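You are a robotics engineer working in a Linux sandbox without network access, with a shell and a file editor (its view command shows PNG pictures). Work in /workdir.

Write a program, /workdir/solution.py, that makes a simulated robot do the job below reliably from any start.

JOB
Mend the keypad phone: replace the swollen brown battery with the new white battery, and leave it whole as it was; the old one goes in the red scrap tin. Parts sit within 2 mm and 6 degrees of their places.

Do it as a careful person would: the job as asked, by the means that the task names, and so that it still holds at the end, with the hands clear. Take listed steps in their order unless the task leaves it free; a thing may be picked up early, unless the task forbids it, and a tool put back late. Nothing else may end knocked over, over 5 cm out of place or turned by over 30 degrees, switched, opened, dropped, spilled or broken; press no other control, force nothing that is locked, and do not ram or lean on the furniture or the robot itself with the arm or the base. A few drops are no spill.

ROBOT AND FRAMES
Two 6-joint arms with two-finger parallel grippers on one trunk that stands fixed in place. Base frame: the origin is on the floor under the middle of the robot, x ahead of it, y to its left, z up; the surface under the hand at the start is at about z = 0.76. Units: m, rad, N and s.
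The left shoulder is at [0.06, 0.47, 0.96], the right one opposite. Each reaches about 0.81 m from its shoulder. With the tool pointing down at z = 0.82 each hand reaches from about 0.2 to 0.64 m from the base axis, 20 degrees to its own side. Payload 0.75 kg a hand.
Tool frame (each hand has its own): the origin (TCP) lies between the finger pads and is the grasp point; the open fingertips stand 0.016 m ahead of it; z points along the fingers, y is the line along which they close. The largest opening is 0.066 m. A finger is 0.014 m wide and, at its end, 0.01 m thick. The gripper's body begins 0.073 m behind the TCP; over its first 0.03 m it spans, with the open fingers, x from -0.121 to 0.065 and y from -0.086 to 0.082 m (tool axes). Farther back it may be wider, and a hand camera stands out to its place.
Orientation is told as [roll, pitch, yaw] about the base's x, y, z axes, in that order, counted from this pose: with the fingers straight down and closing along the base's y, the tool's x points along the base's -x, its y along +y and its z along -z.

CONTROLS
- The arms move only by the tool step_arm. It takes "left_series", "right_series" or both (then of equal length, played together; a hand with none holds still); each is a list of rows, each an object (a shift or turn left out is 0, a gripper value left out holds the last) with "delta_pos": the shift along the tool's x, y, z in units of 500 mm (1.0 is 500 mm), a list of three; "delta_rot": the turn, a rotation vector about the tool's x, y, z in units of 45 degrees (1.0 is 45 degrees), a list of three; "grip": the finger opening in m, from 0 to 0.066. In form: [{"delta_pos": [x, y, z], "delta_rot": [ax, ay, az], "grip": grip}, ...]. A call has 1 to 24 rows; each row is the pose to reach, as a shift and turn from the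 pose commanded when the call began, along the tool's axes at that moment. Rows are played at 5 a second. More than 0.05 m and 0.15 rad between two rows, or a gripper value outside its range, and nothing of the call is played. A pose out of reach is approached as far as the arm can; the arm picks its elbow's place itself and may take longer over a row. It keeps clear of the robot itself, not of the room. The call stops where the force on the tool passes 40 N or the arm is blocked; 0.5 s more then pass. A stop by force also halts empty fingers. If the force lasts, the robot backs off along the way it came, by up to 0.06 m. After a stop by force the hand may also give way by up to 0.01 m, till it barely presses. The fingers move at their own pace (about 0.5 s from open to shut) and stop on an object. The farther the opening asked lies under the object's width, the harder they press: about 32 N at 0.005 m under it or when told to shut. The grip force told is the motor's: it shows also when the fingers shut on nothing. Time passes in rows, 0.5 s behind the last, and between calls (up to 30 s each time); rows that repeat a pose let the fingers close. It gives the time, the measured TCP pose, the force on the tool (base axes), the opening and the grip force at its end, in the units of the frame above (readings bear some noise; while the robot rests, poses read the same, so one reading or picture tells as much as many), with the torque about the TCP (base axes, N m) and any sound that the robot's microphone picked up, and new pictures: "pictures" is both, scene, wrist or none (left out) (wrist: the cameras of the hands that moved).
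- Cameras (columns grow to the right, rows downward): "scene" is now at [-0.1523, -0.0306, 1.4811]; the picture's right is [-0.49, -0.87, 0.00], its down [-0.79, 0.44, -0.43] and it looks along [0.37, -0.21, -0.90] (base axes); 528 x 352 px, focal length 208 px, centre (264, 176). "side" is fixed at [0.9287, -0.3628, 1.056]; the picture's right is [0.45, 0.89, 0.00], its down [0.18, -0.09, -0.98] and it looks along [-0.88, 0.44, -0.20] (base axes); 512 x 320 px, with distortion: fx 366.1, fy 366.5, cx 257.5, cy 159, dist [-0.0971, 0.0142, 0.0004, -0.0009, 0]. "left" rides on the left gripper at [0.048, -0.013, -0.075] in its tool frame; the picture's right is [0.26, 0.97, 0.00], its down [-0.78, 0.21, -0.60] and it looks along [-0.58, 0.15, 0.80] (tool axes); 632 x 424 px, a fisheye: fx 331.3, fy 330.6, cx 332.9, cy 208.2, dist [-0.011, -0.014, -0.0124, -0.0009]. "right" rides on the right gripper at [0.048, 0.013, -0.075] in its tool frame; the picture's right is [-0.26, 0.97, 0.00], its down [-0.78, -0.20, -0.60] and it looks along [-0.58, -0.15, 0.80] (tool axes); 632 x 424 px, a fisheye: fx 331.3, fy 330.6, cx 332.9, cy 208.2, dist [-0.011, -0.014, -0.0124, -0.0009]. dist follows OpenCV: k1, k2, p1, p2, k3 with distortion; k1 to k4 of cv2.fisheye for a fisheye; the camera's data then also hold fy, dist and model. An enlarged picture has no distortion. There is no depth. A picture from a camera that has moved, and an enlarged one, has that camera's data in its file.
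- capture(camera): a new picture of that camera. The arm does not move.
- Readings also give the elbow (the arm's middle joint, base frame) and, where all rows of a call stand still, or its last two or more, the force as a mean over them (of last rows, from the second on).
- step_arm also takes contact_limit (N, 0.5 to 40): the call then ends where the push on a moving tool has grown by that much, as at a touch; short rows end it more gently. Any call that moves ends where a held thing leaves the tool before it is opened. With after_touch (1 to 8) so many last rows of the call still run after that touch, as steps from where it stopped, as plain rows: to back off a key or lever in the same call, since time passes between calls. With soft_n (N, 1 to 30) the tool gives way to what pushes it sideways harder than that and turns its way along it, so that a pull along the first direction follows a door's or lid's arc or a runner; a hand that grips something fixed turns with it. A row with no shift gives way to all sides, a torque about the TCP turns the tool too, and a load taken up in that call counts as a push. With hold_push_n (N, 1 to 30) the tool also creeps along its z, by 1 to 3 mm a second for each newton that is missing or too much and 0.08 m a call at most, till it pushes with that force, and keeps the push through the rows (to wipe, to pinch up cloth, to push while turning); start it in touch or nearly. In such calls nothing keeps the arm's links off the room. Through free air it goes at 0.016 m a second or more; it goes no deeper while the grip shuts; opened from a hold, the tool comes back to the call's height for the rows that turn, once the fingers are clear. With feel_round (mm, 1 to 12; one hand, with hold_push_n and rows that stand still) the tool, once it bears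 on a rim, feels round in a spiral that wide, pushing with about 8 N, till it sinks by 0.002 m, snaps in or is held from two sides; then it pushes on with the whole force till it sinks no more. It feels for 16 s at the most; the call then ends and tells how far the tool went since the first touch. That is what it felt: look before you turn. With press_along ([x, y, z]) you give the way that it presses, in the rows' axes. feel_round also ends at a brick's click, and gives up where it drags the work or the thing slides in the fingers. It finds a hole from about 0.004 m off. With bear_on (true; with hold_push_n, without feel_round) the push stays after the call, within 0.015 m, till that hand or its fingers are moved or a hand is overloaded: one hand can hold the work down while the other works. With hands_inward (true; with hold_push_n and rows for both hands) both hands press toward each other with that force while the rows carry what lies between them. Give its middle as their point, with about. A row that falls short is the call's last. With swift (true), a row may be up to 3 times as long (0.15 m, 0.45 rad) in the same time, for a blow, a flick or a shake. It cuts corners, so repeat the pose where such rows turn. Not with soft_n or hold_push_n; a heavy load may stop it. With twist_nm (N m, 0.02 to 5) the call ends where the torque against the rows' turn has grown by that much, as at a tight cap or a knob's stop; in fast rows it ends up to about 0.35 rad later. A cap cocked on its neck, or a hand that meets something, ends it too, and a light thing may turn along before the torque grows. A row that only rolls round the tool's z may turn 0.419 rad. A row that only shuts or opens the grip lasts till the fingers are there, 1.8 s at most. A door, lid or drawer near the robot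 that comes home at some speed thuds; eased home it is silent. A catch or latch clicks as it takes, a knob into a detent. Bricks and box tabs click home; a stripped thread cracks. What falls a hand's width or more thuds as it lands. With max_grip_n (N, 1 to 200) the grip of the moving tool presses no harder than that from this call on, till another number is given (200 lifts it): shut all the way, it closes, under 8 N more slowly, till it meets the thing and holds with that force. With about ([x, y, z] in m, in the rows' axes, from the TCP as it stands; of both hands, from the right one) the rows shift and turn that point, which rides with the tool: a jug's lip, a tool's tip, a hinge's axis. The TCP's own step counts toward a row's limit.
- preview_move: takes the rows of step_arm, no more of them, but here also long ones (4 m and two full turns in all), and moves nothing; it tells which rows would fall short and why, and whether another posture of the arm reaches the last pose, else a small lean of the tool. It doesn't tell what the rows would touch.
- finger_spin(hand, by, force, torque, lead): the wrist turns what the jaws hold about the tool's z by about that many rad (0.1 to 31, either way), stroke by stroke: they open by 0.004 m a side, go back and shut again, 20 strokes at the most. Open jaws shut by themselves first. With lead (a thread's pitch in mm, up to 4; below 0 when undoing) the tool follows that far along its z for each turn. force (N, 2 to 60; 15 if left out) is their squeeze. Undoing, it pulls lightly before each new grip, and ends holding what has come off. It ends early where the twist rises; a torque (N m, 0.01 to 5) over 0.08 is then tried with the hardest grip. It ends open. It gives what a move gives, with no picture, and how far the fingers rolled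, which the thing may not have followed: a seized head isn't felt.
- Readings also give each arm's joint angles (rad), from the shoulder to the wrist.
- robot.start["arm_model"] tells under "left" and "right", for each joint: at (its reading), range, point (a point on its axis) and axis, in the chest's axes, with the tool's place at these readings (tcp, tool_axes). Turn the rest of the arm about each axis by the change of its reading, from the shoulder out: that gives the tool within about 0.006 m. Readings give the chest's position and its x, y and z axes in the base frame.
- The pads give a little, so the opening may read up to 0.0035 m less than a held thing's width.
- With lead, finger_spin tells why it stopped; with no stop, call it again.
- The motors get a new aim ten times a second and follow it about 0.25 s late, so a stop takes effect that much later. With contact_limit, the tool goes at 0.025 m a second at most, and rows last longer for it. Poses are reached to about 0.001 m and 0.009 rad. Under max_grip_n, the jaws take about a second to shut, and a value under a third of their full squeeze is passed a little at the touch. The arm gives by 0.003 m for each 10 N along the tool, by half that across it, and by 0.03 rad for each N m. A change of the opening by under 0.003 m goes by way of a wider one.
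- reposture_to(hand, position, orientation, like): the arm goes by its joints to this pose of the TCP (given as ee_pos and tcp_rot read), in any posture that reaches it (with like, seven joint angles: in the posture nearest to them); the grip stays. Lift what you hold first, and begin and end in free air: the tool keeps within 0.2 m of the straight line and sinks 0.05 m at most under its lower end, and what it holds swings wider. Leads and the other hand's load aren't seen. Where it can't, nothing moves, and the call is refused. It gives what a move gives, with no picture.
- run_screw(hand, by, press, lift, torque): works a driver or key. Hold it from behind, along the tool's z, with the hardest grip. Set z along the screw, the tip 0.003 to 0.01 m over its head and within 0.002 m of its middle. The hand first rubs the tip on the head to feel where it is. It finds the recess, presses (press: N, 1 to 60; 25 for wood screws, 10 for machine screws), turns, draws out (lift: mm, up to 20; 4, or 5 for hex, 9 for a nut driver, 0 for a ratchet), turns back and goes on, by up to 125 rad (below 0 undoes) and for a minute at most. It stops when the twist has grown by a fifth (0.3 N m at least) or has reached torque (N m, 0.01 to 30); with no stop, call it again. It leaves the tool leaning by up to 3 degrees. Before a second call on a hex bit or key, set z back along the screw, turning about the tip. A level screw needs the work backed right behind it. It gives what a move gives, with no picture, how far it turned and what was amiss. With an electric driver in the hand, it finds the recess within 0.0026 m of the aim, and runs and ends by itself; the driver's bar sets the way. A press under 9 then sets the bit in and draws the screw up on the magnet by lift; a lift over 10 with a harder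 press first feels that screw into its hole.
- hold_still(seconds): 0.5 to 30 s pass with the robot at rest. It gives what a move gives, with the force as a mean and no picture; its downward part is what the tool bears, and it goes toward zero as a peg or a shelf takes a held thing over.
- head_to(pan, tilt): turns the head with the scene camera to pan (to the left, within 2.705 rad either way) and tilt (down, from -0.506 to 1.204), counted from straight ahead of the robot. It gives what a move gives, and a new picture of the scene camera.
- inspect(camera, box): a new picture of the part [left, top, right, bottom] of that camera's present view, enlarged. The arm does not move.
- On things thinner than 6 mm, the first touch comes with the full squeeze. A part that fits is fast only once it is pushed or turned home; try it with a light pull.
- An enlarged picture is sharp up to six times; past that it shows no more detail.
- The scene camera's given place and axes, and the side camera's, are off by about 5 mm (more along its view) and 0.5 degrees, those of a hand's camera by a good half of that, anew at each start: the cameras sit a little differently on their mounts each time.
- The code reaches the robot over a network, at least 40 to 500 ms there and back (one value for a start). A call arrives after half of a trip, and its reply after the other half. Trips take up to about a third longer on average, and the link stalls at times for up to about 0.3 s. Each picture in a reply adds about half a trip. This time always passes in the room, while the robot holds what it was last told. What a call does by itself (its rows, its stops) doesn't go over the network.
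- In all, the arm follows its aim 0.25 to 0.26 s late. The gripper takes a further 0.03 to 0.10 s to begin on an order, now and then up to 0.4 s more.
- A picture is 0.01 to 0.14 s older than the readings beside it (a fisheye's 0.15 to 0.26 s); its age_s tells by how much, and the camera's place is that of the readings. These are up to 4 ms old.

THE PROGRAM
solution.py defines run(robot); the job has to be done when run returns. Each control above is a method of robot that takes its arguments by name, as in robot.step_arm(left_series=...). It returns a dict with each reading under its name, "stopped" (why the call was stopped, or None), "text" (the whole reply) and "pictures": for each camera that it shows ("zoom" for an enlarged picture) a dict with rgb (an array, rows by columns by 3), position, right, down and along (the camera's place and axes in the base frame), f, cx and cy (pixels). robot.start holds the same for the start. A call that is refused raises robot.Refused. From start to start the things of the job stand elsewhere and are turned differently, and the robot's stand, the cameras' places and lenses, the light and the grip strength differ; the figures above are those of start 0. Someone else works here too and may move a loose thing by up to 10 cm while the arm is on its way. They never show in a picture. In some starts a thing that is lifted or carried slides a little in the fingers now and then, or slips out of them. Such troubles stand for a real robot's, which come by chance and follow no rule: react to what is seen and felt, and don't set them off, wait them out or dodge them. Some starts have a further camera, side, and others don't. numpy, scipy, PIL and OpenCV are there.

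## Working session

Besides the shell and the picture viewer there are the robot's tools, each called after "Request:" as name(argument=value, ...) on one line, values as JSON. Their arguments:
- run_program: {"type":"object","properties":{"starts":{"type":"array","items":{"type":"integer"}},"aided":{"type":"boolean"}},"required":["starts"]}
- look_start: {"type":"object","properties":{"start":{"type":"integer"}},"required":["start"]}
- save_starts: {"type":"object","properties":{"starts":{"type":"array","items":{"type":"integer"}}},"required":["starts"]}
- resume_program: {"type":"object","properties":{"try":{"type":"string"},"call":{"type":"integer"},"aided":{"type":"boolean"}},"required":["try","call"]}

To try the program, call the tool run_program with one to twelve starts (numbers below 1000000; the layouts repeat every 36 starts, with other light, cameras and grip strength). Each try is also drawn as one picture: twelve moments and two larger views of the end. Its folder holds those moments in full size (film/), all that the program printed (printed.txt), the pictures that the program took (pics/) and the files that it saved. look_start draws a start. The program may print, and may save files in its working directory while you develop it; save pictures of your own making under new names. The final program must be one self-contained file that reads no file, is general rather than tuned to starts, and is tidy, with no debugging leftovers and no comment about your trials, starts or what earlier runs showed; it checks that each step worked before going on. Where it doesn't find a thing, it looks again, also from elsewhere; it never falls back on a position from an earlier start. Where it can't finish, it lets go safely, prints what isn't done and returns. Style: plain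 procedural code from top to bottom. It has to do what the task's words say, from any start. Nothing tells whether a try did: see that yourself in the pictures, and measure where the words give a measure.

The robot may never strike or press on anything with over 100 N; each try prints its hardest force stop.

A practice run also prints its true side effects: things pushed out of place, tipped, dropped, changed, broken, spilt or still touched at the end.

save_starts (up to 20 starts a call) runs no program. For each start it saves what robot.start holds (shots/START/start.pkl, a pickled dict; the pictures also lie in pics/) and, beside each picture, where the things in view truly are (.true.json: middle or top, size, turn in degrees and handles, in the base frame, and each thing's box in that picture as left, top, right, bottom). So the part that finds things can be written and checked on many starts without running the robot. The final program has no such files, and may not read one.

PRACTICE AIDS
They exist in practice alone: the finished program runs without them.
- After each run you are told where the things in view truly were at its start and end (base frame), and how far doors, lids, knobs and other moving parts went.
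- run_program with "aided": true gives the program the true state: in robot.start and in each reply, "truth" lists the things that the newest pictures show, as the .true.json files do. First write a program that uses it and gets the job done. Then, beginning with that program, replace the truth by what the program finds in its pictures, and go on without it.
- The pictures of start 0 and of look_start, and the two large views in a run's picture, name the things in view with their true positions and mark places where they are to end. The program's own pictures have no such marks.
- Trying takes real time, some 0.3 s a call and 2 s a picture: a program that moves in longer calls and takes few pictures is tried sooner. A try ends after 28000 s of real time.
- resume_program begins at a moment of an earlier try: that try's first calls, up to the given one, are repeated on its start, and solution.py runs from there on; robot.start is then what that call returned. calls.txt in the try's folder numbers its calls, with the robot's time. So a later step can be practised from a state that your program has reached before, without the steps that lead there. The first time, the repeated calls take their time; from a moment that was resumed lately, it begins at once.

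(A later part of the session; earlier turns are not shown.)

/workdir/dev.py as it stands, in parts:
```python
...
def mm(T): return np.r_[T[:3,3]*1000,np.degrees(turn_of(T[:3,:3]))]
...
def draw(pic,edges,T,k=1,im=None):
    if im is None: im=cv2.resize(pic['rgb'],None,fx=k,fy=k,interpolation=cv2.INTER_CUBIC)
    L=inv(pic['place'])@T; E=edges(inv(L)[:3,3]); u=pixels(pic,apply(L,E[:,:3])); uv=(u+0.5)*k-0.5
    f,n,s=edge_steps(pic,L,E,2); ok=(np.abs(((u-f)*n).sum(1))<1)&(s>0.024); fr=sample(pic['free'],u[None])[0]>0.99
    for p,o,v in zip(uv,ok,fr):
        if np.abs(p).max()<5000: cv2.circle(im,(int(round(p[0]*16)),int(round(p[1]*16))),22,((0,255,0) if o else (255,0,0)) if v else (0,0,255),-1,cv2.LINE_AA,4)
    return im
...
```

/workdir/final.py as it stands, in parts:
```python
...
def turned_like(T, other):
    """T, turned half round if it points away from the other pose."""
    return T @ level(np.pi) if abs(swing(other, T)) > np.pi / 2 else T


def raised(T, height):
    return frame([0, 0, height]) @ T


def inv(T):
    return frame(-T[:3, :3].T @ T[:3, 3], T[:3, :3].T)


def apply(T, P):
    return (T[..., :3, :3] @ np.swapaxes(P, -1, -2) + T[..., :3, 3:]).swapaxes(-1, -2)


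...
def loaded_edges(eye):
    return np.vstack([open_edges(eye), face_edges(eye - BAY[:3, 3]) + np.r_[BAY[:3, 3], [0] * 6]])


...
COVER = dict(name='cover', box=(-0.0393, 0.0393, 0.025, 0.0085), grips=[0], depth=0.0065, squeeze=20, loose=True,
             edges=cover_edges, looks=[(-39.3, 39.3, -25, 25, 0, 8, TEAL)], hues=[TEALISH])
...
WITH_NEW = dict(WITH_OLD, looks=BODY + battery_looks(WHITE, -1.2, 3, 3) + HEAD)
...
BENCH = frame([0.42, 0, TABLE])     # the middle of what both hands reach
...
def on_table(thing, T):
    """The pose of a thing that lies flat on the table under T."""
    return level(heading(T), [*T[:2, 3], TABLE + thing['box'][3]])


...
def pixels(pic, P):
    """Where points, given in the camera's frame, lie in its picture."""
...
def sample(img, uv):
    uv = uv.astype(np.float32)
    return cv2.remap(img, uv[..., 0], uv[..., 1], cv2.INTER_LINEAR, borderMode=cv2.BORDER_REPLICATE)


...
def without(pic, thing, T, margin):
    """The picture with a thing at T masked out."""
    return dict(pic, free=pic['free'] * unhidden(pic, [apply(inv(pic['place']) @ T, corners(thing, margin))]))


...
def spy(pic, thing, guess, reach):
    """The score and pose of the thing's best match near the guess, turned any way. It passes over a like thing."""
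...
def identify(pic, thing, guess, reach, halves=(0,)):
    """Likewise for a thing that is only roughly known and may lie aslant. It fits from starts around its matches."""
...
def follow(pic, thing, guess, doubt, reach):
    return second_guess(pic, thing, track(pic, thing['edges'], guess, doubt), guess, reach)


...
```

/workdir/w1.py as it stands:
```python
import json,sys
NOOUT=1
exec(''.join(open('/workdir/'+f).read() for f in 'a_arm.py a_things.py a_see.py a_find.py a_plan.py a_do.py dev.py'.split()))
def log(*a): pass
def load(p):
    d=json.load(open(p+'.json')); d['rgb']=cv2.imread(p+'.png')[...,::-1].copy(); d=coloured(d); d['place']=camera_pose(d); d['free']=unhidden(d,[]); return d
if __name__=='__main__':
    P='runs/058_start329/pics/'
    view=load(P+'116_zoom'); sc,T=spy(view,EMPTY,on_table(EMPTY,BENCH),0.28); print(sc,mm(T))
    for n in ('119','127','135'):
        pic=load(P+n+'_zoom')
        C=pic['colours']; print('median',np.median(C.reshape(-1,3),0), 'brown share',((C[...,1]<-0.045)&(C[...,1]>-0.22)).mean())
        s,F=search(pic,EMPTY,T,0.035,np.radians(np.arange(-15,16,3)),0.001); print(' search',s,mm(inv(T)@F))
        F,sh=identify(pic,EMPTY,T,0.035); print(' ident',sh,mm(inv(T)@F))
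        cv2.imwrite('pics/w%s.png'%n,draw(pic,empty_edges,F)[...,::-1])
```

View /workdir/pics/m.png

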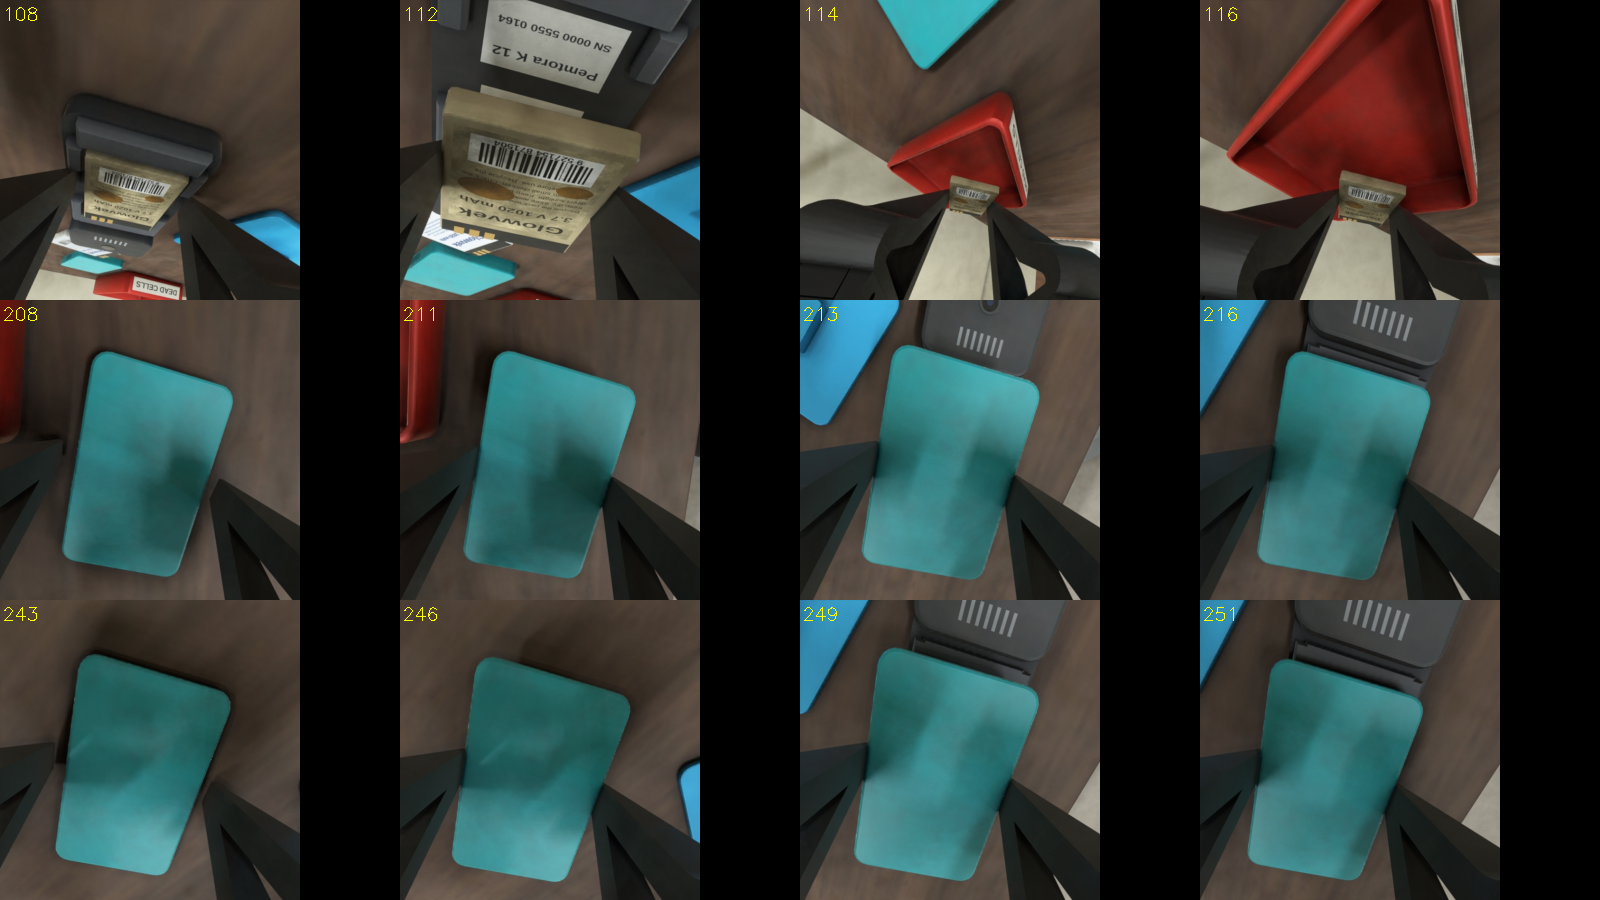

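Request:
run_program(starts=[420,421,422,423,424,425,426,427,428,429,430,431])

```text
start 420: the program ran to its end; ended at 685 s after 289 calls; force stops 0; side effects: none; picture: runs/075_start420/film.png
truly, at the start (base frame, m): black keypad phone middle [0.396, 0.056, 0.768], turned -94.0 degrees; new white battery middle [0.515, 0.035, 0.763], turned 139.0 degrees; teal battery cover middle [0.377, 0.057, 0.772], turned -94.0 degrees; tin top [0.428, -0.086, 0.764], turned -69.0 degrees; red scrap tin middle [0.428, -0.086, 0.774], turned -69.0 degrees; battery rest middle [0.409, 0.168, 0.766], turned -106.0 degrees; power bank button middle [0.714, -0.045, 0.779], slid to -0.0 (shut 0.0, open 0.002); charging board middle [0.65, 0.09, 0.763], turned -86.0 degrees; cordless soldering iron middle [0.792, -0.115, 0.786], turned 0.0 degrees; soldering iron rest middle [0.774, -0.115, 0.774], turned 0.0 degrees
truly, at the end (base frame, m): black keypad phone middle [0.395, 0.057, 0.768], turned -98.0 degrees; new white battery middle [0.376, 0.06, 0.77], turned -98.0 degrees; teal battery cover middle [0.377, 0.059, 0.772], turned -98.0 degrees; swollen brown battery middle [0.43, -0.083, 0.767], turned -159.0 degrees; tin top [0.428, -0.085, 0.764], turned -69.0 degrees; battery rest middle [0.409, 0.168, 0.766], turned -106.0 degrees; red scrap tin middle [0.428, -0.085, 0.774], turned -69.0 degrees; red opened phone middle [0.635, 0.42, 0.764], turned -90.0 degrees
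truly, parts that move: power bank button slides from 0 (shut) to 2 (open) mm: -0 at the start, -0 to -0 on the way, -0 at the end; charger lid turns from 0 (shut) to 105 (open) degrees: -0 at the start, -0 to -0 on the way, -0 at the end; hot plate dial turns from -50 (shut) to 50 (open) degrees: -50 at the start, -50 to -50 on the way, -50 at the end; charger power button slides from 0 (shut) to 2 (open) mm: -0 at the start, -0 to -0 on the way, -0 at the end
Setback: the new battery is not where it was
Setback: the left arm stopped short: stopped in row 14 (left hand): the held thing left the tool; the commanded pose is now the measured one
Setback: the left arm stopped short: stopped in row 8 (left hand): the held thing left the tool; the commanded pose is now the measured one
The phone is mended.

start 421: the program ran to its end; ended at 601 s after 244 calls; force stops 0; side effects: none; picture: runs/075_start421/film.png
truly, at the start (base frame, m): black keypad phone middle [0.448, 0.003, 0.768], turned -133.0 degrees; new white battery middle [0.529, 0.103, 0.763], turned -133.0 degrees; teal battery cover middle [0.435, 0.015, 0.772], turned -133.0 degrees; tin top [0.438, -0.165, 0.764], turned 129.0 degrees; red scrap tin middle [0.438, -0.165, 0.774], turned 129.0 degrees; battery rest middle [0.54, -0.084, 0.766], turned -131.0 degrees; charging board middle [0.665, -0.184, 0.763], turned -131.0 degrees; power bank button middle [0.614, -0.325, 0.779], slid to -0.0 (shut 0.0, open 0.002)
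truly, at the end (base frame, m): black keypad phone middle [0.452, 0.006, 0.768], turned -130.0 degrees; new white battery middle [0.438, 0.019, 0.77], turned -130.0 degrees; teal battery cover middle [0.438, 0.018, 0.772], turned -130.0 degrees; swollen brown battery middle [0.438, -0.161, 0.767], turned -141.0 degrees; tin top [0.438, -0.165, 0.764], turned 129.0 degrees; red scrap tin middle [0.438, -0.165, 0.774], turned 129.0 degrees; soldering iron power button middle [0.573, -0.382, 0.796], slid to -0.0 (shut 0.0, open 0.002); cordless soldering iron middle [0.62, -0.43, 0.786], turned -45.0 degrees; power bank button middle [0.614, -0.325, 0.779], slid to -0.0 (shut 0.0, open 0.002); soldering iron rest middle [0.607, -0.416, 0.774], turned -45.0 degrees; battery rest middle [0.54, -0.084, 0.766], turned -131.0 degrees; wireless power bank middle [0.689, -0.364, 0.769], turned -135.0 degrees
truly, parts that move: power bank button slides from 0 (shut) to 2 (open) mm: -0 at the start, -0 to -0 on the way, -0 at the end; soldering iron power button slides from 0 (shut) to 2 (open) mm: -0 at the start, -0 to -0 on the way, -0 at the end; charger power button slides from 0 (shut) to 2 (open) mm: -0 at the start, -0 to -0 on the way, -0 at the end; hot plate dial turns from -50 (shut) to 50 (open) degrees: -50 at the start, -50 to -50 on the way, -50 at the end; charger lid turns from 0 (shut) to 105 (open) degrees: -0 at the start, -0 to -0 on the way, -0 at the end
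Setback: the new battery is not where it was
The phone is mended.

start 422: the program ran to its end; ended at 491 s after 210 calls; force stops 0; side effects: none; picture: runs/075_start422/film.png
truly, at the start (base frame, m): black keypad phone middle [0.49, -0.049, 0.768], turned -83.0 degrees; new white battery middle [0.302, 0.049, 0.771], turned -95.0 degrees; teal battery cover middle [0.471, -0.051, 0.772], turned -83.0 degrees; tin top [0.312, -0.099, 0.764], turned 27.0 degrees; battery rest middle [0.334, 0.062, 0.766], turned -73.0 degrees; red scrap tin middle [0.312, -0.099, 0.774], turned 27.0 degrees; charging board middle [0.6, 0.04, 0.763], turned -86.0 degrees
truly, at the end (base frame, m): black keypad phone middle [0.485, -0.044, 0.768], turned -77.0 degrees; new white battery middle [0.465, -0.048, 0.77], turned -77.0 degrees; teal battery cover middle [0.467, -0.048, 0.772], turned -77.0 degrees; swollen brown battery middle [0.316, -0.102, 0.767], turned -64.0 degrees; tin top [0.316, -0.102, 0.764], turned 27.0 degrees; red scrap tin middle [0.316, -0.102, 0.774], turned 27.0 degrees; red opened phone middle [0.585, 0.37, 0.764], turned -90.0 degrees; battery rest middle [0.334, 0.062, 0.766], turned -73.0 degrees
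truly, parts that move: power bank button slides from 0 (shut) to 2 (open) mm: -0 at the start, -0 to -0 on the way, -0 at the end; soldering iron power button slides from 0 (shut) to 2 (open) mm: -0 at the start, -0 to -0 on the way, -0 at the end; charger lid turns from 0 (shut) to 105 (open) degrees: -0 at the start, -0 to -0 on the way, -0 at the end; hot plate dial turns from -50 (shut) to 50 (open) degrees: -50 at the start, -50 to -50 on the way, -50 at the end; charger power button slides from 0 (shut) to 2 (open) mm: -0 at the start, -0 to -0 on the way, -0 at the end
The phone is mended.

start 423: the program ran to its end; ended at 596 s after 268 calls; force stops 0; side effects: none; picture: runs/075_start423/film.png
truly, at the start (base frame, m): black keypad phone middle [0.452, -0.047, 0.768], turned -91.0 degrees; new white battery middle [0.331, -0.16, 0.763], turned -81.0 degrees; teal battery cover middle [0.434, -0.047, 0.772], turned -91.0 degrees; tin top [0.477, -0.161, 0.764], turned -61.0 degrees; battery rest middle [0.313, 0.052, 0.766], turned -100.0 degrees; red scrap tin middle [0.477, -0.161, 0.774], turned -61.0 degrees; charging board middle [0.6, -0.01, 0.763], turned -86.0 degrees; red opened phone middle [0.585, 0.32, 0.764], turned -90.0 degrees; power bank button middle [0.664, -0.145, 0.779], slid to -0.0 (shut 0.0, open 0.002); charger power button middle [0.727, -0.032, 0.785], slid to -0.0 (shut 0.0, open 0.002); hot plate dial middle [0.735, 0.172, 0.788], turned to -50.0 degrees (shut -50.0, open 50.0)
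truly, at the end (base frame, m): black keypad phone middle [0.453, -0.044, 0.768], turned -87.0 degrees; new white battery middle [0.432, -0.044, 0.77], turned -87.0 degrees; teal battery cover middle [0.434, -0.045, 0.772], turned -87.0 degrees; swollen brown battery middle [0.477, -0.162, 0.767], turned 28.0 degrees; tin top [0.476, -0.161, 0.764], turned -61.0 degrees; red scrap tin middle [0.476, -0.161, 0.774], turned -61.0 degrees; red opened phone middle [0.585, 0.32, 0.764], turned -90.0 degrees; battery rest middle [0.313, 0.052, 0.766], turned -100.0 degrees
truly, parts that move: power bank button slides from 0 (shut) to 2 (open) mm: -0 at the start, -0 to -0 on the way, -0 at the end; charger power button slides from 0 (shut) to 2 (open) mm: -0 at the start, -0 to -0 on the way, -0 at the end; hot plate dial turns from -50 (shut) to 50 (open) degrees: -50 at the start, -50 to -50 on the way, -50 at the end; soldering iron power button slides from 0 (shut) to 2 (open) mm: -0 at the start, -0 to -0 on the way, -0 at the end; charger lid turns from 0 (shut) to 105 (open) degrees: -0 at the start, -0 to -0 on the way, -0 at the end
Setback: the right arm stopped short: stopped in row 14 (right hand): the held thing left the tool; the commanded pose is now the measured one
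The phone is mended.

start 424: the program ran to its end; ended at 675 s after 263 calls; force stops 0; side effects: none; picture: runs/075_start424/film.png
truly, at the start (base frame, m): black keypad phone middle [0.402, -0.028, 0.768], turned -77.0 degrees; new white battery middle [0.405, 0.074, 0.765], turned 115.0 degrees; teal battery cover middle [0.384, -0.032, 0.772], turned -77.0 degrees; tin top [0.337, -0.135, 0.764], turned -97.0 degrees; battery rest middle [0.348, 0.111, 0.766], turned -91.0 degrees; red scrap tin middle [0.337, -0.135, 0.774], turned -97.0 degrees; charging board middle [0.6, 0.04, 0.763], turned -86.0 degrees; red opened phone middle [0.585, 0.37, 0.764], turned -90.0 degrees
truly, at the end (base frame, m): black keypad phone middle [0.397, -0.029, 0.768], turned -76.0 degrees; new white battery middle [0.379, -0.034, 0.77], turned -76.0 degrees; teal battery cover middle [0.379, -0.034, 0.772], turned -76.0 degrees; swollen brown battery middle [0.341, -0.138, 0.767], turned 16.0 degrees; tin top [0.337, -0.135, 0.764], turned -97.0 degrees; red scrap tin middle [0.337, -0.135, 0.774], turned -97.0 degrees; battery rest middle [0.348, 0.111, 0.766], turned -91.0 degrees; red opened phone middle [0.585, 0.37, 0.764], turned -90.0 degrees
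truly, parts that move: power bank button slides from 0 (shut) to 2 (open) mm: -0 at the start, -0 to -0 on the way, -0 at the end; charger lid turns from 0 (shut) to 105 (open) degrees: -0 at the start, -0 to -0 on the way, -0 at the end; hot plate dial turns from -50 (shut) to 50 (open) degrees: -50 at the start, -50 to -50 on the way, -50 at the end; charger power button slides from 0 (shut) to 2 (open) mm: -0 at the start, -0 to -0 on the way, -0 at the end; hot plate power button slides from 0 (shut) to 2 (open) mm: -0 at the start, -0 to -0 on the way, -0 at the end
Setback: the cover is not where it was
Setback: the cover is out of reach
The phone is mended.

start 425: the program ran to its end; ended at 480 s after 219 calls; force stops 0; side effects: none; picture: runs/075_start425/film.png
truly, at the start (base frame, m): black keypad phone middle [0.455, -0.065, 0.768], turned -54.0 degrees; new white battery middle [0.293, 0.034, 0.763], turned -165.0 degrees; teal battery cover middle [0.44, -0.076, 0.772], turned -54.0 degrees; tin top [0.441, -0.195, 0.764], turned -95.0 degrees; battery rest middle [0.394, 0.057, 0.766], turned -89.0 degrees; red scrap tin middle [0.441, -0.195, 0.774], turned -95.0 degrees; charging board middle [0.6, -0.01, 0.763], turned -86.0 degrees; soldering iron power button middle [0.675, -0.215, 0.796], slid to -0.0 (shut 0.0, open 0.002); cordless soldering iron middle [0.742, -0.215, 0.786], turned 0.0 degrees; soldering iron rest middle [0.724, -0.215, 0.774], turned 0.0 degrees; red opened phone middle [0.585, 0.32, 0.764], turned -90.0 degrees
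truly, at the end (base frame, m): black keypad phone middle [0.456, -0.063, 0.768], turned -51.0 degrees; new white battery middle [0.44, -0.075, 0.77], turned -51.0 degrees; teal battery cover middle [0.441, -0.074, 0.772], turned -51.0 degrees; swollen brown battery middle [0.443, -0.191, 0.767], turned 153.0 degrees; tin top [0.441, -0.195, 0.764], turned -95.0 degrees; red scrap tin middle [0.441, -0.195, 0.774], turned -95.0 degrees; red opened phone middle [0.585, 0.32, 0.764], turned -90.0 degrees; battery rest middle [0.394, 0.057, 0.766], turned -89.0 degrees; soldering iron power button middle [0.675, -0.215, 0.796], slid to -0.0 (shut 0.0, open 0.002)
truly, parts that move: soldering iron power button slides from 0 (shut) to 2 (open) mm: -0 at the start, -0 to -0 on the way, -0 at the end; power bank button slides from 0 (shut) to 2 (open) mm: -0 at the start, -0 to -0 on the way, -0 at the end; charger lid turns from 0 (shut) to 105 (open) degrees: -0 at the start, -0 to -0 on the way, -0 at the end; hot plate dial turns from -50 (shut) to 50 (open) degrees: -50 at the start, -50 to -50 on the way, -50 at the end; charger power button slides from 0 (shut) to 2 (open) mm: -0 at the start, -0 to -0 on the way, -0 at the end
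The phone is mended.

start 426: the program ran to its end; ended at 603 s after 238 calls; force stops 0; side effects: none; picture: runs/075_start426/film.png
truly, at the start (base frame, m): black keypad phone middle [0.338, -0.027, 0.768], turned -74.0 degrees; new white battery middle [0.385, 0.128, 0.765], turned 164.0 degrees; teal battery cover middle [0.32, -0.032, 0.772], turned -74.0 degrees; tin top [0.352, -0.137, 0.764], turned -88.0 degrees; red scrap tin middle [0.352, -0.137, 0.774], turned -88.0 degrees; battery rest middle [0.445, 0.131, 0.766], turned -112.0 degrees; power bank button middle [0.664, -0.095, 0.779], slid to -0.0 (shut 0.0, open 0.002); charging board middle [0.6, 0.04, 0.763], turned -86.0 degrees; cordless soldering iron middle [0.742, -0.165, 0.786], turned 0.0 degrees; soldering iron rest middle [0.724, -0.165, 0.774], turned 0.0 degrees; wireless power bank middle [0.745, -0.07, 0.769], turned -90.0 degrees; red opened phone middle [0.585, 0.37, 0.764], turned -90.0 degrees
truly, at the end (base frame, m): black keypad phone middle [0.332, -0.025, 0.768], turned -78.0 degrees; new white battery middle [0.312, -0.03, 0.77], turned -78.0 degrees; teal battery cover middle [0.313, -0.029, 0.772], turned -78.0 degrees; swollen brown battery middle [0.347, -0.136, 0.767], turned 3.0 degrees; tin top [0.35, -0.135, 0.764], turned -88.0 degrees; red scrap tin middle [0.35, -0.135, 0.774], turned -88.0 degrees; battery rest middle [0.445, 0.131, 0.766], turned -112.0 degrees; red opened phone middle [0.585, 0.37, 0.764], turned -90.0 degrees
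truly, parts that move: power bank button slides from 0 (shut) to 2 (open) mm: -0 at the start, -0 to -0 on the way, -0 at the end; charger lid turns from 0 (shut) to 105 (open) degrees: -0 at the start, -0 to -0 on the way, -0 at the end; hot plate dial turns from -50 (shut) to 50 (open) degrees: -50 at the start, -50 to -50 on the way, -50 at the end; hot plate power button slides from 0 (shut) to 2 (open) mm: -0 at the start, -0 to -0 on the way, -0 at the end; charger power button slides from 0 (shut) to 2 (open) mm: -0 at the start, -0 to -0 on the way, -0 at the end
The phone is mended.

start 427: the program ran to its end; ended at 649 s after 257 calls; force stops 0; side effects: none; picture: runs/075_start427/film.png
truly, at the start (base frame, m): black keypad phone middle [0.412, -0.07, 0.768], turned -83.0 degrees; new white battery middle [0.503, 0.062, 0.769], turned 47.0 degrees; teal battery cover middle [0.394, -0.072, 0.772], turned -83.0 degrees; tin top [0.491, -0.186, 0.764], turned -80.0 degrees; red scrap tin middle [0.491, -0.186, 0.774], turned -80.0 degrees; battery rest middle [0.474, 0.09, 0.766], turned -59.0 degrees; charging board middle [0.65, -0.01, 0.763], turned -86.0 degrees; red opened phone middle [0.635, 0.32, 0.764], turned -90.0 degrees
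truly, at the end (base frame, m): black keypad phone middle [0.415, -0.066, 0.768], turned -81.0 degrees; new white battery middle [0.396, -0.069, 0.77], turned -81.0 degrees; teal battery cover middle [0.397, -0.069, 0.772], turned -81.0 degrees; swollen brown battery middle [0.494, -0.186, 0.767], turned 168.0 degrees; tin top [0.491, -0.186, 0.764], turned -80.0 degrees; red scrap tin middle [0.491, -0.186, 0.774], turned -80.0 degrees; battery rest middle [0.474, 0.09, 0.766], turned -59.0 degrees; red opened phone middle [0.635, 0.32, 0.764], turned -90.0 degrees
truly, parts that move: power bank button slides from 0 (shut) to 2 (open) mm: -0 at the start, -0 to -0 on the way, -0 at the end; charger lid turns from 0 (shut) to 105 (open) degrees: -0 at the start, -0 to -0 on the way, -0 at the end; hot plate dial turns from -50 (shut) to 50 (open) degrees: -50 at the start, -50 to -50 on the way, -50 at the end; hot plate power button slides from 0 (shut) to 2 (open) mm: -0 at the start, -0 to -0 on the way, -0 at the end
Setback: the new battery is not where it was
The phone is mended.

start 428: the program ran to its end; ended at 377 s after 172 calls; force stops 0; side effects: none; picture: runs/075_start428/film.png
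truly, at the start (base frame, m): black keypad phone middle [0.344, -0.014, 0.768], turned -135.0 degrees; new white battery middle [0.362, 0.187, 0.763], turned -36.0 degrees; teal battery cover middle [0.331, 0.0, 0.772], turned -135.0 degrees; tin top [0.481, -0.088, 0.764], turned -91.0 degrees; red scrap tin middle [0.481, -0.088, 0.774], turned -91.0 degrees; battery rest middle [0.488, 0.031, 0.766], turned -58.0 degrees; soldering iron power button middle [0.675, -0.165, 0.796], slid to -0.0 (shut 0.0, open 0.002); power bank button middle [0.664, -0.095, 0.779], slid to -0.0 (shut 0.0, open 0.002); charging board middle [0.6, 0.04, 0.763], turned -86.0 degrees; cordless soldering iron middle [0.742, -0.165, 0.786], turned 0.0 degrees; soldering iron rest middle [0.724, -0.165, 0.774], turned 0.0 degrees; wireless power bank middle [0.745, -0.07, 0.769], turned -90.0 degrees; charger power button middle [0.727, 0.018, 0.785], slid to -0.0 (shut 0.0, open 0.002)
truly, at the end (base frame, m): black keypad phone middle [0.344, -0.014, 0.768], turned -136.0 degrees; new white battery middle [0.33, 0.0, 0.77], turned -136.0 degrees; teal battery cover middle [0.331, -0.001, 0.772], turned -136.0 degrees; swollen brown battery middle [0.485, -0.084, 0.767], turned 157.0 degrees; tin top [0.482, -0.088, 0.764], turned -91.0 degrees; red opened phone middle [0.585, 0.37, 0.764], turned -90.0 degrees; red scrap tin middle [0.482, -0.088, 0.774], turned -91.0 degrees; battery rest middle [0.488, 0.031, 0.766], turned -58.0 degrees
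truly, parts that move: soldering iron power button slides from 0 (shut) to 2 (open) mm: -0 at the start, -0 to -0 on the way, -0 at the end; power bank button slides from 0 (shut) to 2 (open) mm: -0 at the start, -0 to -0 on the way, -0 at the end; charger power button slides from 0 (shut) to 2 (open) mm: -0 at the start, -0 to -0 on the way, -0 at the end; charger lid turns from 0 (shut) to 105 (open) degrees: -0 at the start, -0 to -0 on the way, -0 at the end; hot plate dial turns from -50 (shut) to 50 (open) degrees: -50 at the start, -50 to -50 on the way, -50 at the end
The phone is mended.

start 429: the program ran to its end; ended at 649 s after 263 calls; force stops 0; side effects: none; picture: runs/075_start429/film.png
truly, at the start (base frame, m): black keypad phone middle [0.463, -0.058, 0.768], turned -140.0 degrees; new white battery middle [0.492, 0.078, 0.763], turned 145.0 degrees; teal battery cover middle [0.451, -0.044, 0.772], turned -140.0 degrees; tin top [0.407, -0.167, 0.764], turned -116.0 degrees; red scrap tin middle [0.407, -0.167, 0.774], turned -116.0 degrees; battery rest middle [0.569, 0.027, 0.766], turned -110.0 degrees; soldering iron power button middle [0.573, -0.382, 0.796], slid to -0.0 (shut 0.0, open 0.002); power bank button middle [0.614, -0.325, 0.779], slid to -0.0 (shut 0.0, open 0.002)
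truly, at the end (base frame, m): black keypad phone middle [0.469, -0.057, 0.768], turned -138.0 degrees; new white battery middle [0.456, -0.042, 0.77], turned -139.0 degrees; teal battery cover middle [0.456, -0.043, 0.772], turned -138.0 degrees; swollen brown battery middle [0.405, -0.164, 0.767], turned 175.0 degrees; tin top [0.406, -0.163, 0.764], turned -116.0 degrees; red scrap tin middle [0.406, -0.163, 0.774], turned -116.0 degrees; soldering iron power button middle [0.573, -0.382, 0.796], slid to -0.0 (shut 0.0, open 0.002); cordless soldering iron middle [0.62, -0.43, 0.786], turned -45.0 degrees; power bank button middle [0.614, -0.325, 0.779], slid to -0.0 (shut 0.0, open 0.002); soldering iron rest middle [0.607, -0.416, 0.774], turned -45.0 degrees; wireless power bank middle [0.689, -0.364, 0.769], turned -135.0 degrees
truly, parts that move: soldering iron power button slides from 0 (shut) to 2 (open) mm: -0 at the start, -0 to -0 on the way, -0 at the end; power bank button slides from 0 (shut) to 2 (open) mm: -0 at the start, -0 to -0 on the way, -0 at the end; charger lid turns from 0 (shut) to 105 (open) degrees: -0 at the start, -0 to -0 on the way, -0 at the end; hot plate dial turns from -50 (shut) to 50 (open) degrees: -50 at the start, -50 to -50 on the way, -50 at the end
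Setback: the cover lies otherwise than it seemed
The phone is mended.

start 430: the program ran to its end; ended at 500 s after 229 calls; force stops 0; side effects: none; picture: runs/075_start430/film.png
truly, at the start (base frame, m): black keypad phone middle [0.346, -0.012, 0.768], turned -66.0 degrees; new white battery middle [0.331, 0.125, 0.763], turned 146.0 degrees; teal battery cover middle [0.329, -0.019, 0.772], turned -66.0 degrees; tin top [0.393, -0.142, 0.764], turned -99.0 degrees; red scrap tin middle [0.393, -0.142, 0.774], turned -99.0 degrees; battery rest middle [0.476, 0.038, 0.766], turned -86.0 degrees; soldering iron power button middle [0.675, -0.165, 0.796], slid to -0.0 (shut 0.0, open 0.002); power bank button middle [0.664, -0.095, 0.779], slid to -0.0 (shut 0.0, open 0.002); charging board middle [0.6, 0.04, 0.763], turned -86.0 degrees; cordless soldering iron middle [0.742, -0.165, 0.786], turned 0.0 degrees; soldering iron rest middle [0.724, -0.165, 0.774], turned 0.0 degrees
truly, at the end (base frame, m): black keypad phone middle [0.343, -0.012, 0.768], turned -65.0 degrees; new white battery middle [0.325, -0.021, 0.77], turned -65.0 degrees; teal battery cover middle [0.327, -0.02, 0.772], turned -65.0 degrees; swollen brown battery middle [0.395, -0.143, 0.767], turned -31.0 degrees; tin top [0.393, -0.142, 0.764], turned -99.0 degrees; red scrap tin middle [0.393, -0.142, 0.774], turned -99.0 degrees; red opened phone middle [0.585, 0.37, 0.764], turned -90.0 degrees; battery rest middle [0.476, 0.038, 0.766], turned -86.0 degrees
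truly, parts that move: soldering iron power button slides from 0 (shut) to 2 (open) mm: -0 at the start, -0 to -0 on the way, -0 at the end; power bank button slides from 0 (shut) to 2 (open) mm: -0 at the start, -0 to -0 on the way, -0 at the end; charger power button slides from 0 (shut) to 2 (open) mm: -0 at the start, -0 to -0 on the way, -0 at the end; charger lid turns from 0 (shut) to 105 (open) degrees: -0 at the start, -0 to -0 on the way, -0 at the end; hot plate dial turns from -50 (shut) to 50 (open) degrees: -50 at the start, -50 to -50 on the way, -50 at the end
The phone is mended.

start 431: the program ran to its end; ended at 491 s after 217 calls; force stops 0; side effects: none; picture: runs/075_start431/film.png
truly, at the start (base frame, m): black keypad phone middle [0.447, 0.02, 0.768], turned -92.0 degrees; new white battery middle [0.341, 0.126, 0.77], turned 143.0 degrees; teal battery cover middle [0.429, 0.021, 0.772], turned -92.0 degrees; tin top [0.454, -0.107, 0.764], turned -94.0 degrees; battery rest middle [0.377, 0.137, 0.766], turned -80.0 degrees; red scrap tin middle [0.454, -0.107, 0.774], turned -94.0 degrees; charging board middle [0.6, 0.04, 0.763], turned -86.0 degrees; red opened phone middle [0.585, 0.37, 0.764], turned -90.0 degrees; hot plate dial middle [0.735, 0.222, 0.788], turned to -50.0 degrees (shut -50.0, open 50.0); soldering iron power button middle [0.675, -0.165, 0.796], slid to -0.0 (shut 0.0, open 0.002); power bank button middle [0.664, -0.095, 0.779], slid to -0.0 (shut 0.0, open 0.002); charger power button middle [0.727, 0.018, 0.785], slid to -0.0 (shut 0.0, open 0.002)
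truly, at the end (base frame, m): black keypad phone middle [0.453, 0.017, 0.768], turned -88.0 degrees; new white battery middle [0.434, 0.017, 0.77], turned -88.0 degrees; teal battery cover middle [0.435, 0.017, 0.772], turned -88.0 degrees; swollen brown battery middle [0.454, -0.101, 0.767], turned 175.0 degrees; tin top [0.454, -0.106, 0.764], turned -95.0 degrees; battery rest middle [0.377, 0.137, 0.766], turned -80.0 degrees; red opened phone middle [0.585, 0.37, 0.764], turned -90.0 degrees; red scrap tin middle [0.454, -0.106, 0.774], turned -95.0 degrees
truly, parts that move: hot plate dial turns from -50 (shut) to 50 (open) degrees: -50 at the start, -50 to -50 on the way, -50 at the end; soldering iron power button slides from 0 (shut) to 2 (open) mm: -0 at the start, -0 to -0 on the way, -0 at the end; power bank button slides from 0 (shut) to 2 (open) mm: -0 at the start, -0 to -0 on the way, -0 at the end; charger power button slides from 0 (shut) to 2 (open) mm: -0 at the start, -0 to -0 on the way, -0 at the end; charger lid turns from 0 (shut) to 105 (open) degrees: -0 at the start, -0 to -0 on the way, -0 at the end; hot plate power button slides from 0 (shut) to 2 (open) mm: -0 at the start, -0 to -0 on the way, -0 at the end
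Setback: the left arm stopped short: stopped in row 23 (left hand): the held thing left the tool; the commanded pose is now the measured one
The phone is mended.
```

```bash
cd /workdir && export OMP_NUM_THREADS=1 && cat > w18.py <<'EOF'
import sys,glob,os,cv2,numpy as np
out=[]
for d in sorted(sum([glob.glob('runs/%s_start*'%b) for b in sys.argv[1:]],[])):
    f=max(glob.glob(d+'/pics/*_zoom.png'),key=lambda f:int(os.path.basename(f).split('_')[0]))
    im=cv2.imread(f); h,w=im.shape[:2]
    im=cv2.resize(im[int(h*0.08):int(h*0.68),int(w*0.25):int(w*0.9)],(260,160),interpolation=cv2.INTER_AREA)
    cv2.putText(im,d.split('start')[1],(2,155),0,0.5,(0,255,255),1); out.append(im)
while len(out)%6: out.append(out[0]*0)
cv2.imwrite('pics/m0.png',np.vstack([np.hstack(out[k:k+6]) for k in range(0,len(out),6)]))
EOF
python3 w18.py 073 074 075
cat > w19.py <<'EOF'
from w1 import *
P='runs/074_start409/pics/'
view=load(P+'195_zoom'); phone=spy(view,WITH_NEW,on_table(WITH_NEW,BENCH),0.28)[1]; print(mm(phone))
ims=[]
for n in (197,216,228,251,262,278,280):
    pic=load(P+'%03d_zoom'%n); cam=pic['place']
    if n in (197,228,262):
        T,sh=identify(pic,WITH_NEW,phone,0.035); last=T; print(n,'first sight',round(sh,2),mm(inv(phone)@T),'camera',mm(inv(T)@cam)[:3],'along',(inv(T)@cam)[:3,2].round(2))
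    else:
        s,C=spy(pic,COVER,raised(last,0.012),0.03); C,cs=identify(pic,COVER,C,0.012)
        pic=without(pic,COVER,C,0.0006)
        T,sh=follow(pic,WITH_NEW,last,(0.0015,0.008),0.025); T2,sh2=identify(pic,WITH_NEW,last,0.025)
        E=loaded_edges((inv(T)@cam)[:3,3]); free=sample(pic['free'],pixels(pic,apply(inv(cam)@T,E[None,:,:3])))[0]>0.99
        print(n,'cover',round(cs,2),mm(inv(last)@turned_like(C,last)),'phone',round(sh,2),round(sh2,2),mm(inv(last)@T),'edges shown',free.sum(),'lengthwise',(np.abs(E[free,3])>0.7).sum())
        ims.append(cv2.resize(draw(pic,loaded_edges,T)[...,::-1],(400,400)))
cv2.imwrite('pics/m.png',np.hstack(ims))
EOF
python3 w19.py
```

```text
[375.91 193.33 776.     0.     0.   -87.  ]
197 first sight 0.9 [-13.59 -11.13  -7.43   2.85   4.31  -5.58] camera [ 18.14  29.1  148.5 ] along [-0.22 -0.23 -0.95]
216 cover 0.9 [-0.62 -1.15 12.1  -0.26  0.03  0.1 ] phone 0.44 0.32 [ 2.08 -3.29  3.02 -0.11 -0.32 -0.52] edges shown 71 lengthwise 57
228 first sight 0.84 [-12.4   -7.03  -3.18   3.26   3.8   -5.28] camera [ 33.35  30.58 141.67] along [-0.37 -0.25 -0.89]
251 cover 0.9 [-1.21 -0.46 10.59  0.24  0.33  0.09] phone 0.43 0.32 [ 1.95 -2.56  1.39 -0.06 -0.17 -0.5 ] edges shown 69 lengthwise 55
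262 first sight 0.87 [-3.83 -6.72 -0.24  3.89  3.56 -5.28] camera [-41.89  -2.38 132.22] along [ 0.48  0.14 -0.87]
278 cover 0.9 [-2.53 -2.28 11.93  0.24  0.16  0.07] phone 0.99 0.98 [ 4.36 -4.68  1.86  0.26 -0.48 -0.26] edges shown 106 lengthwise 70
280 cover 0.89 [ 4.28 -2.47 12.93  0.08 -0.71  0.05] phone 0.99 0.99 [ 5.86 -2.44  1.78  0.48 -0.68 -0.25] edges shown 79 lengthwise 50
```

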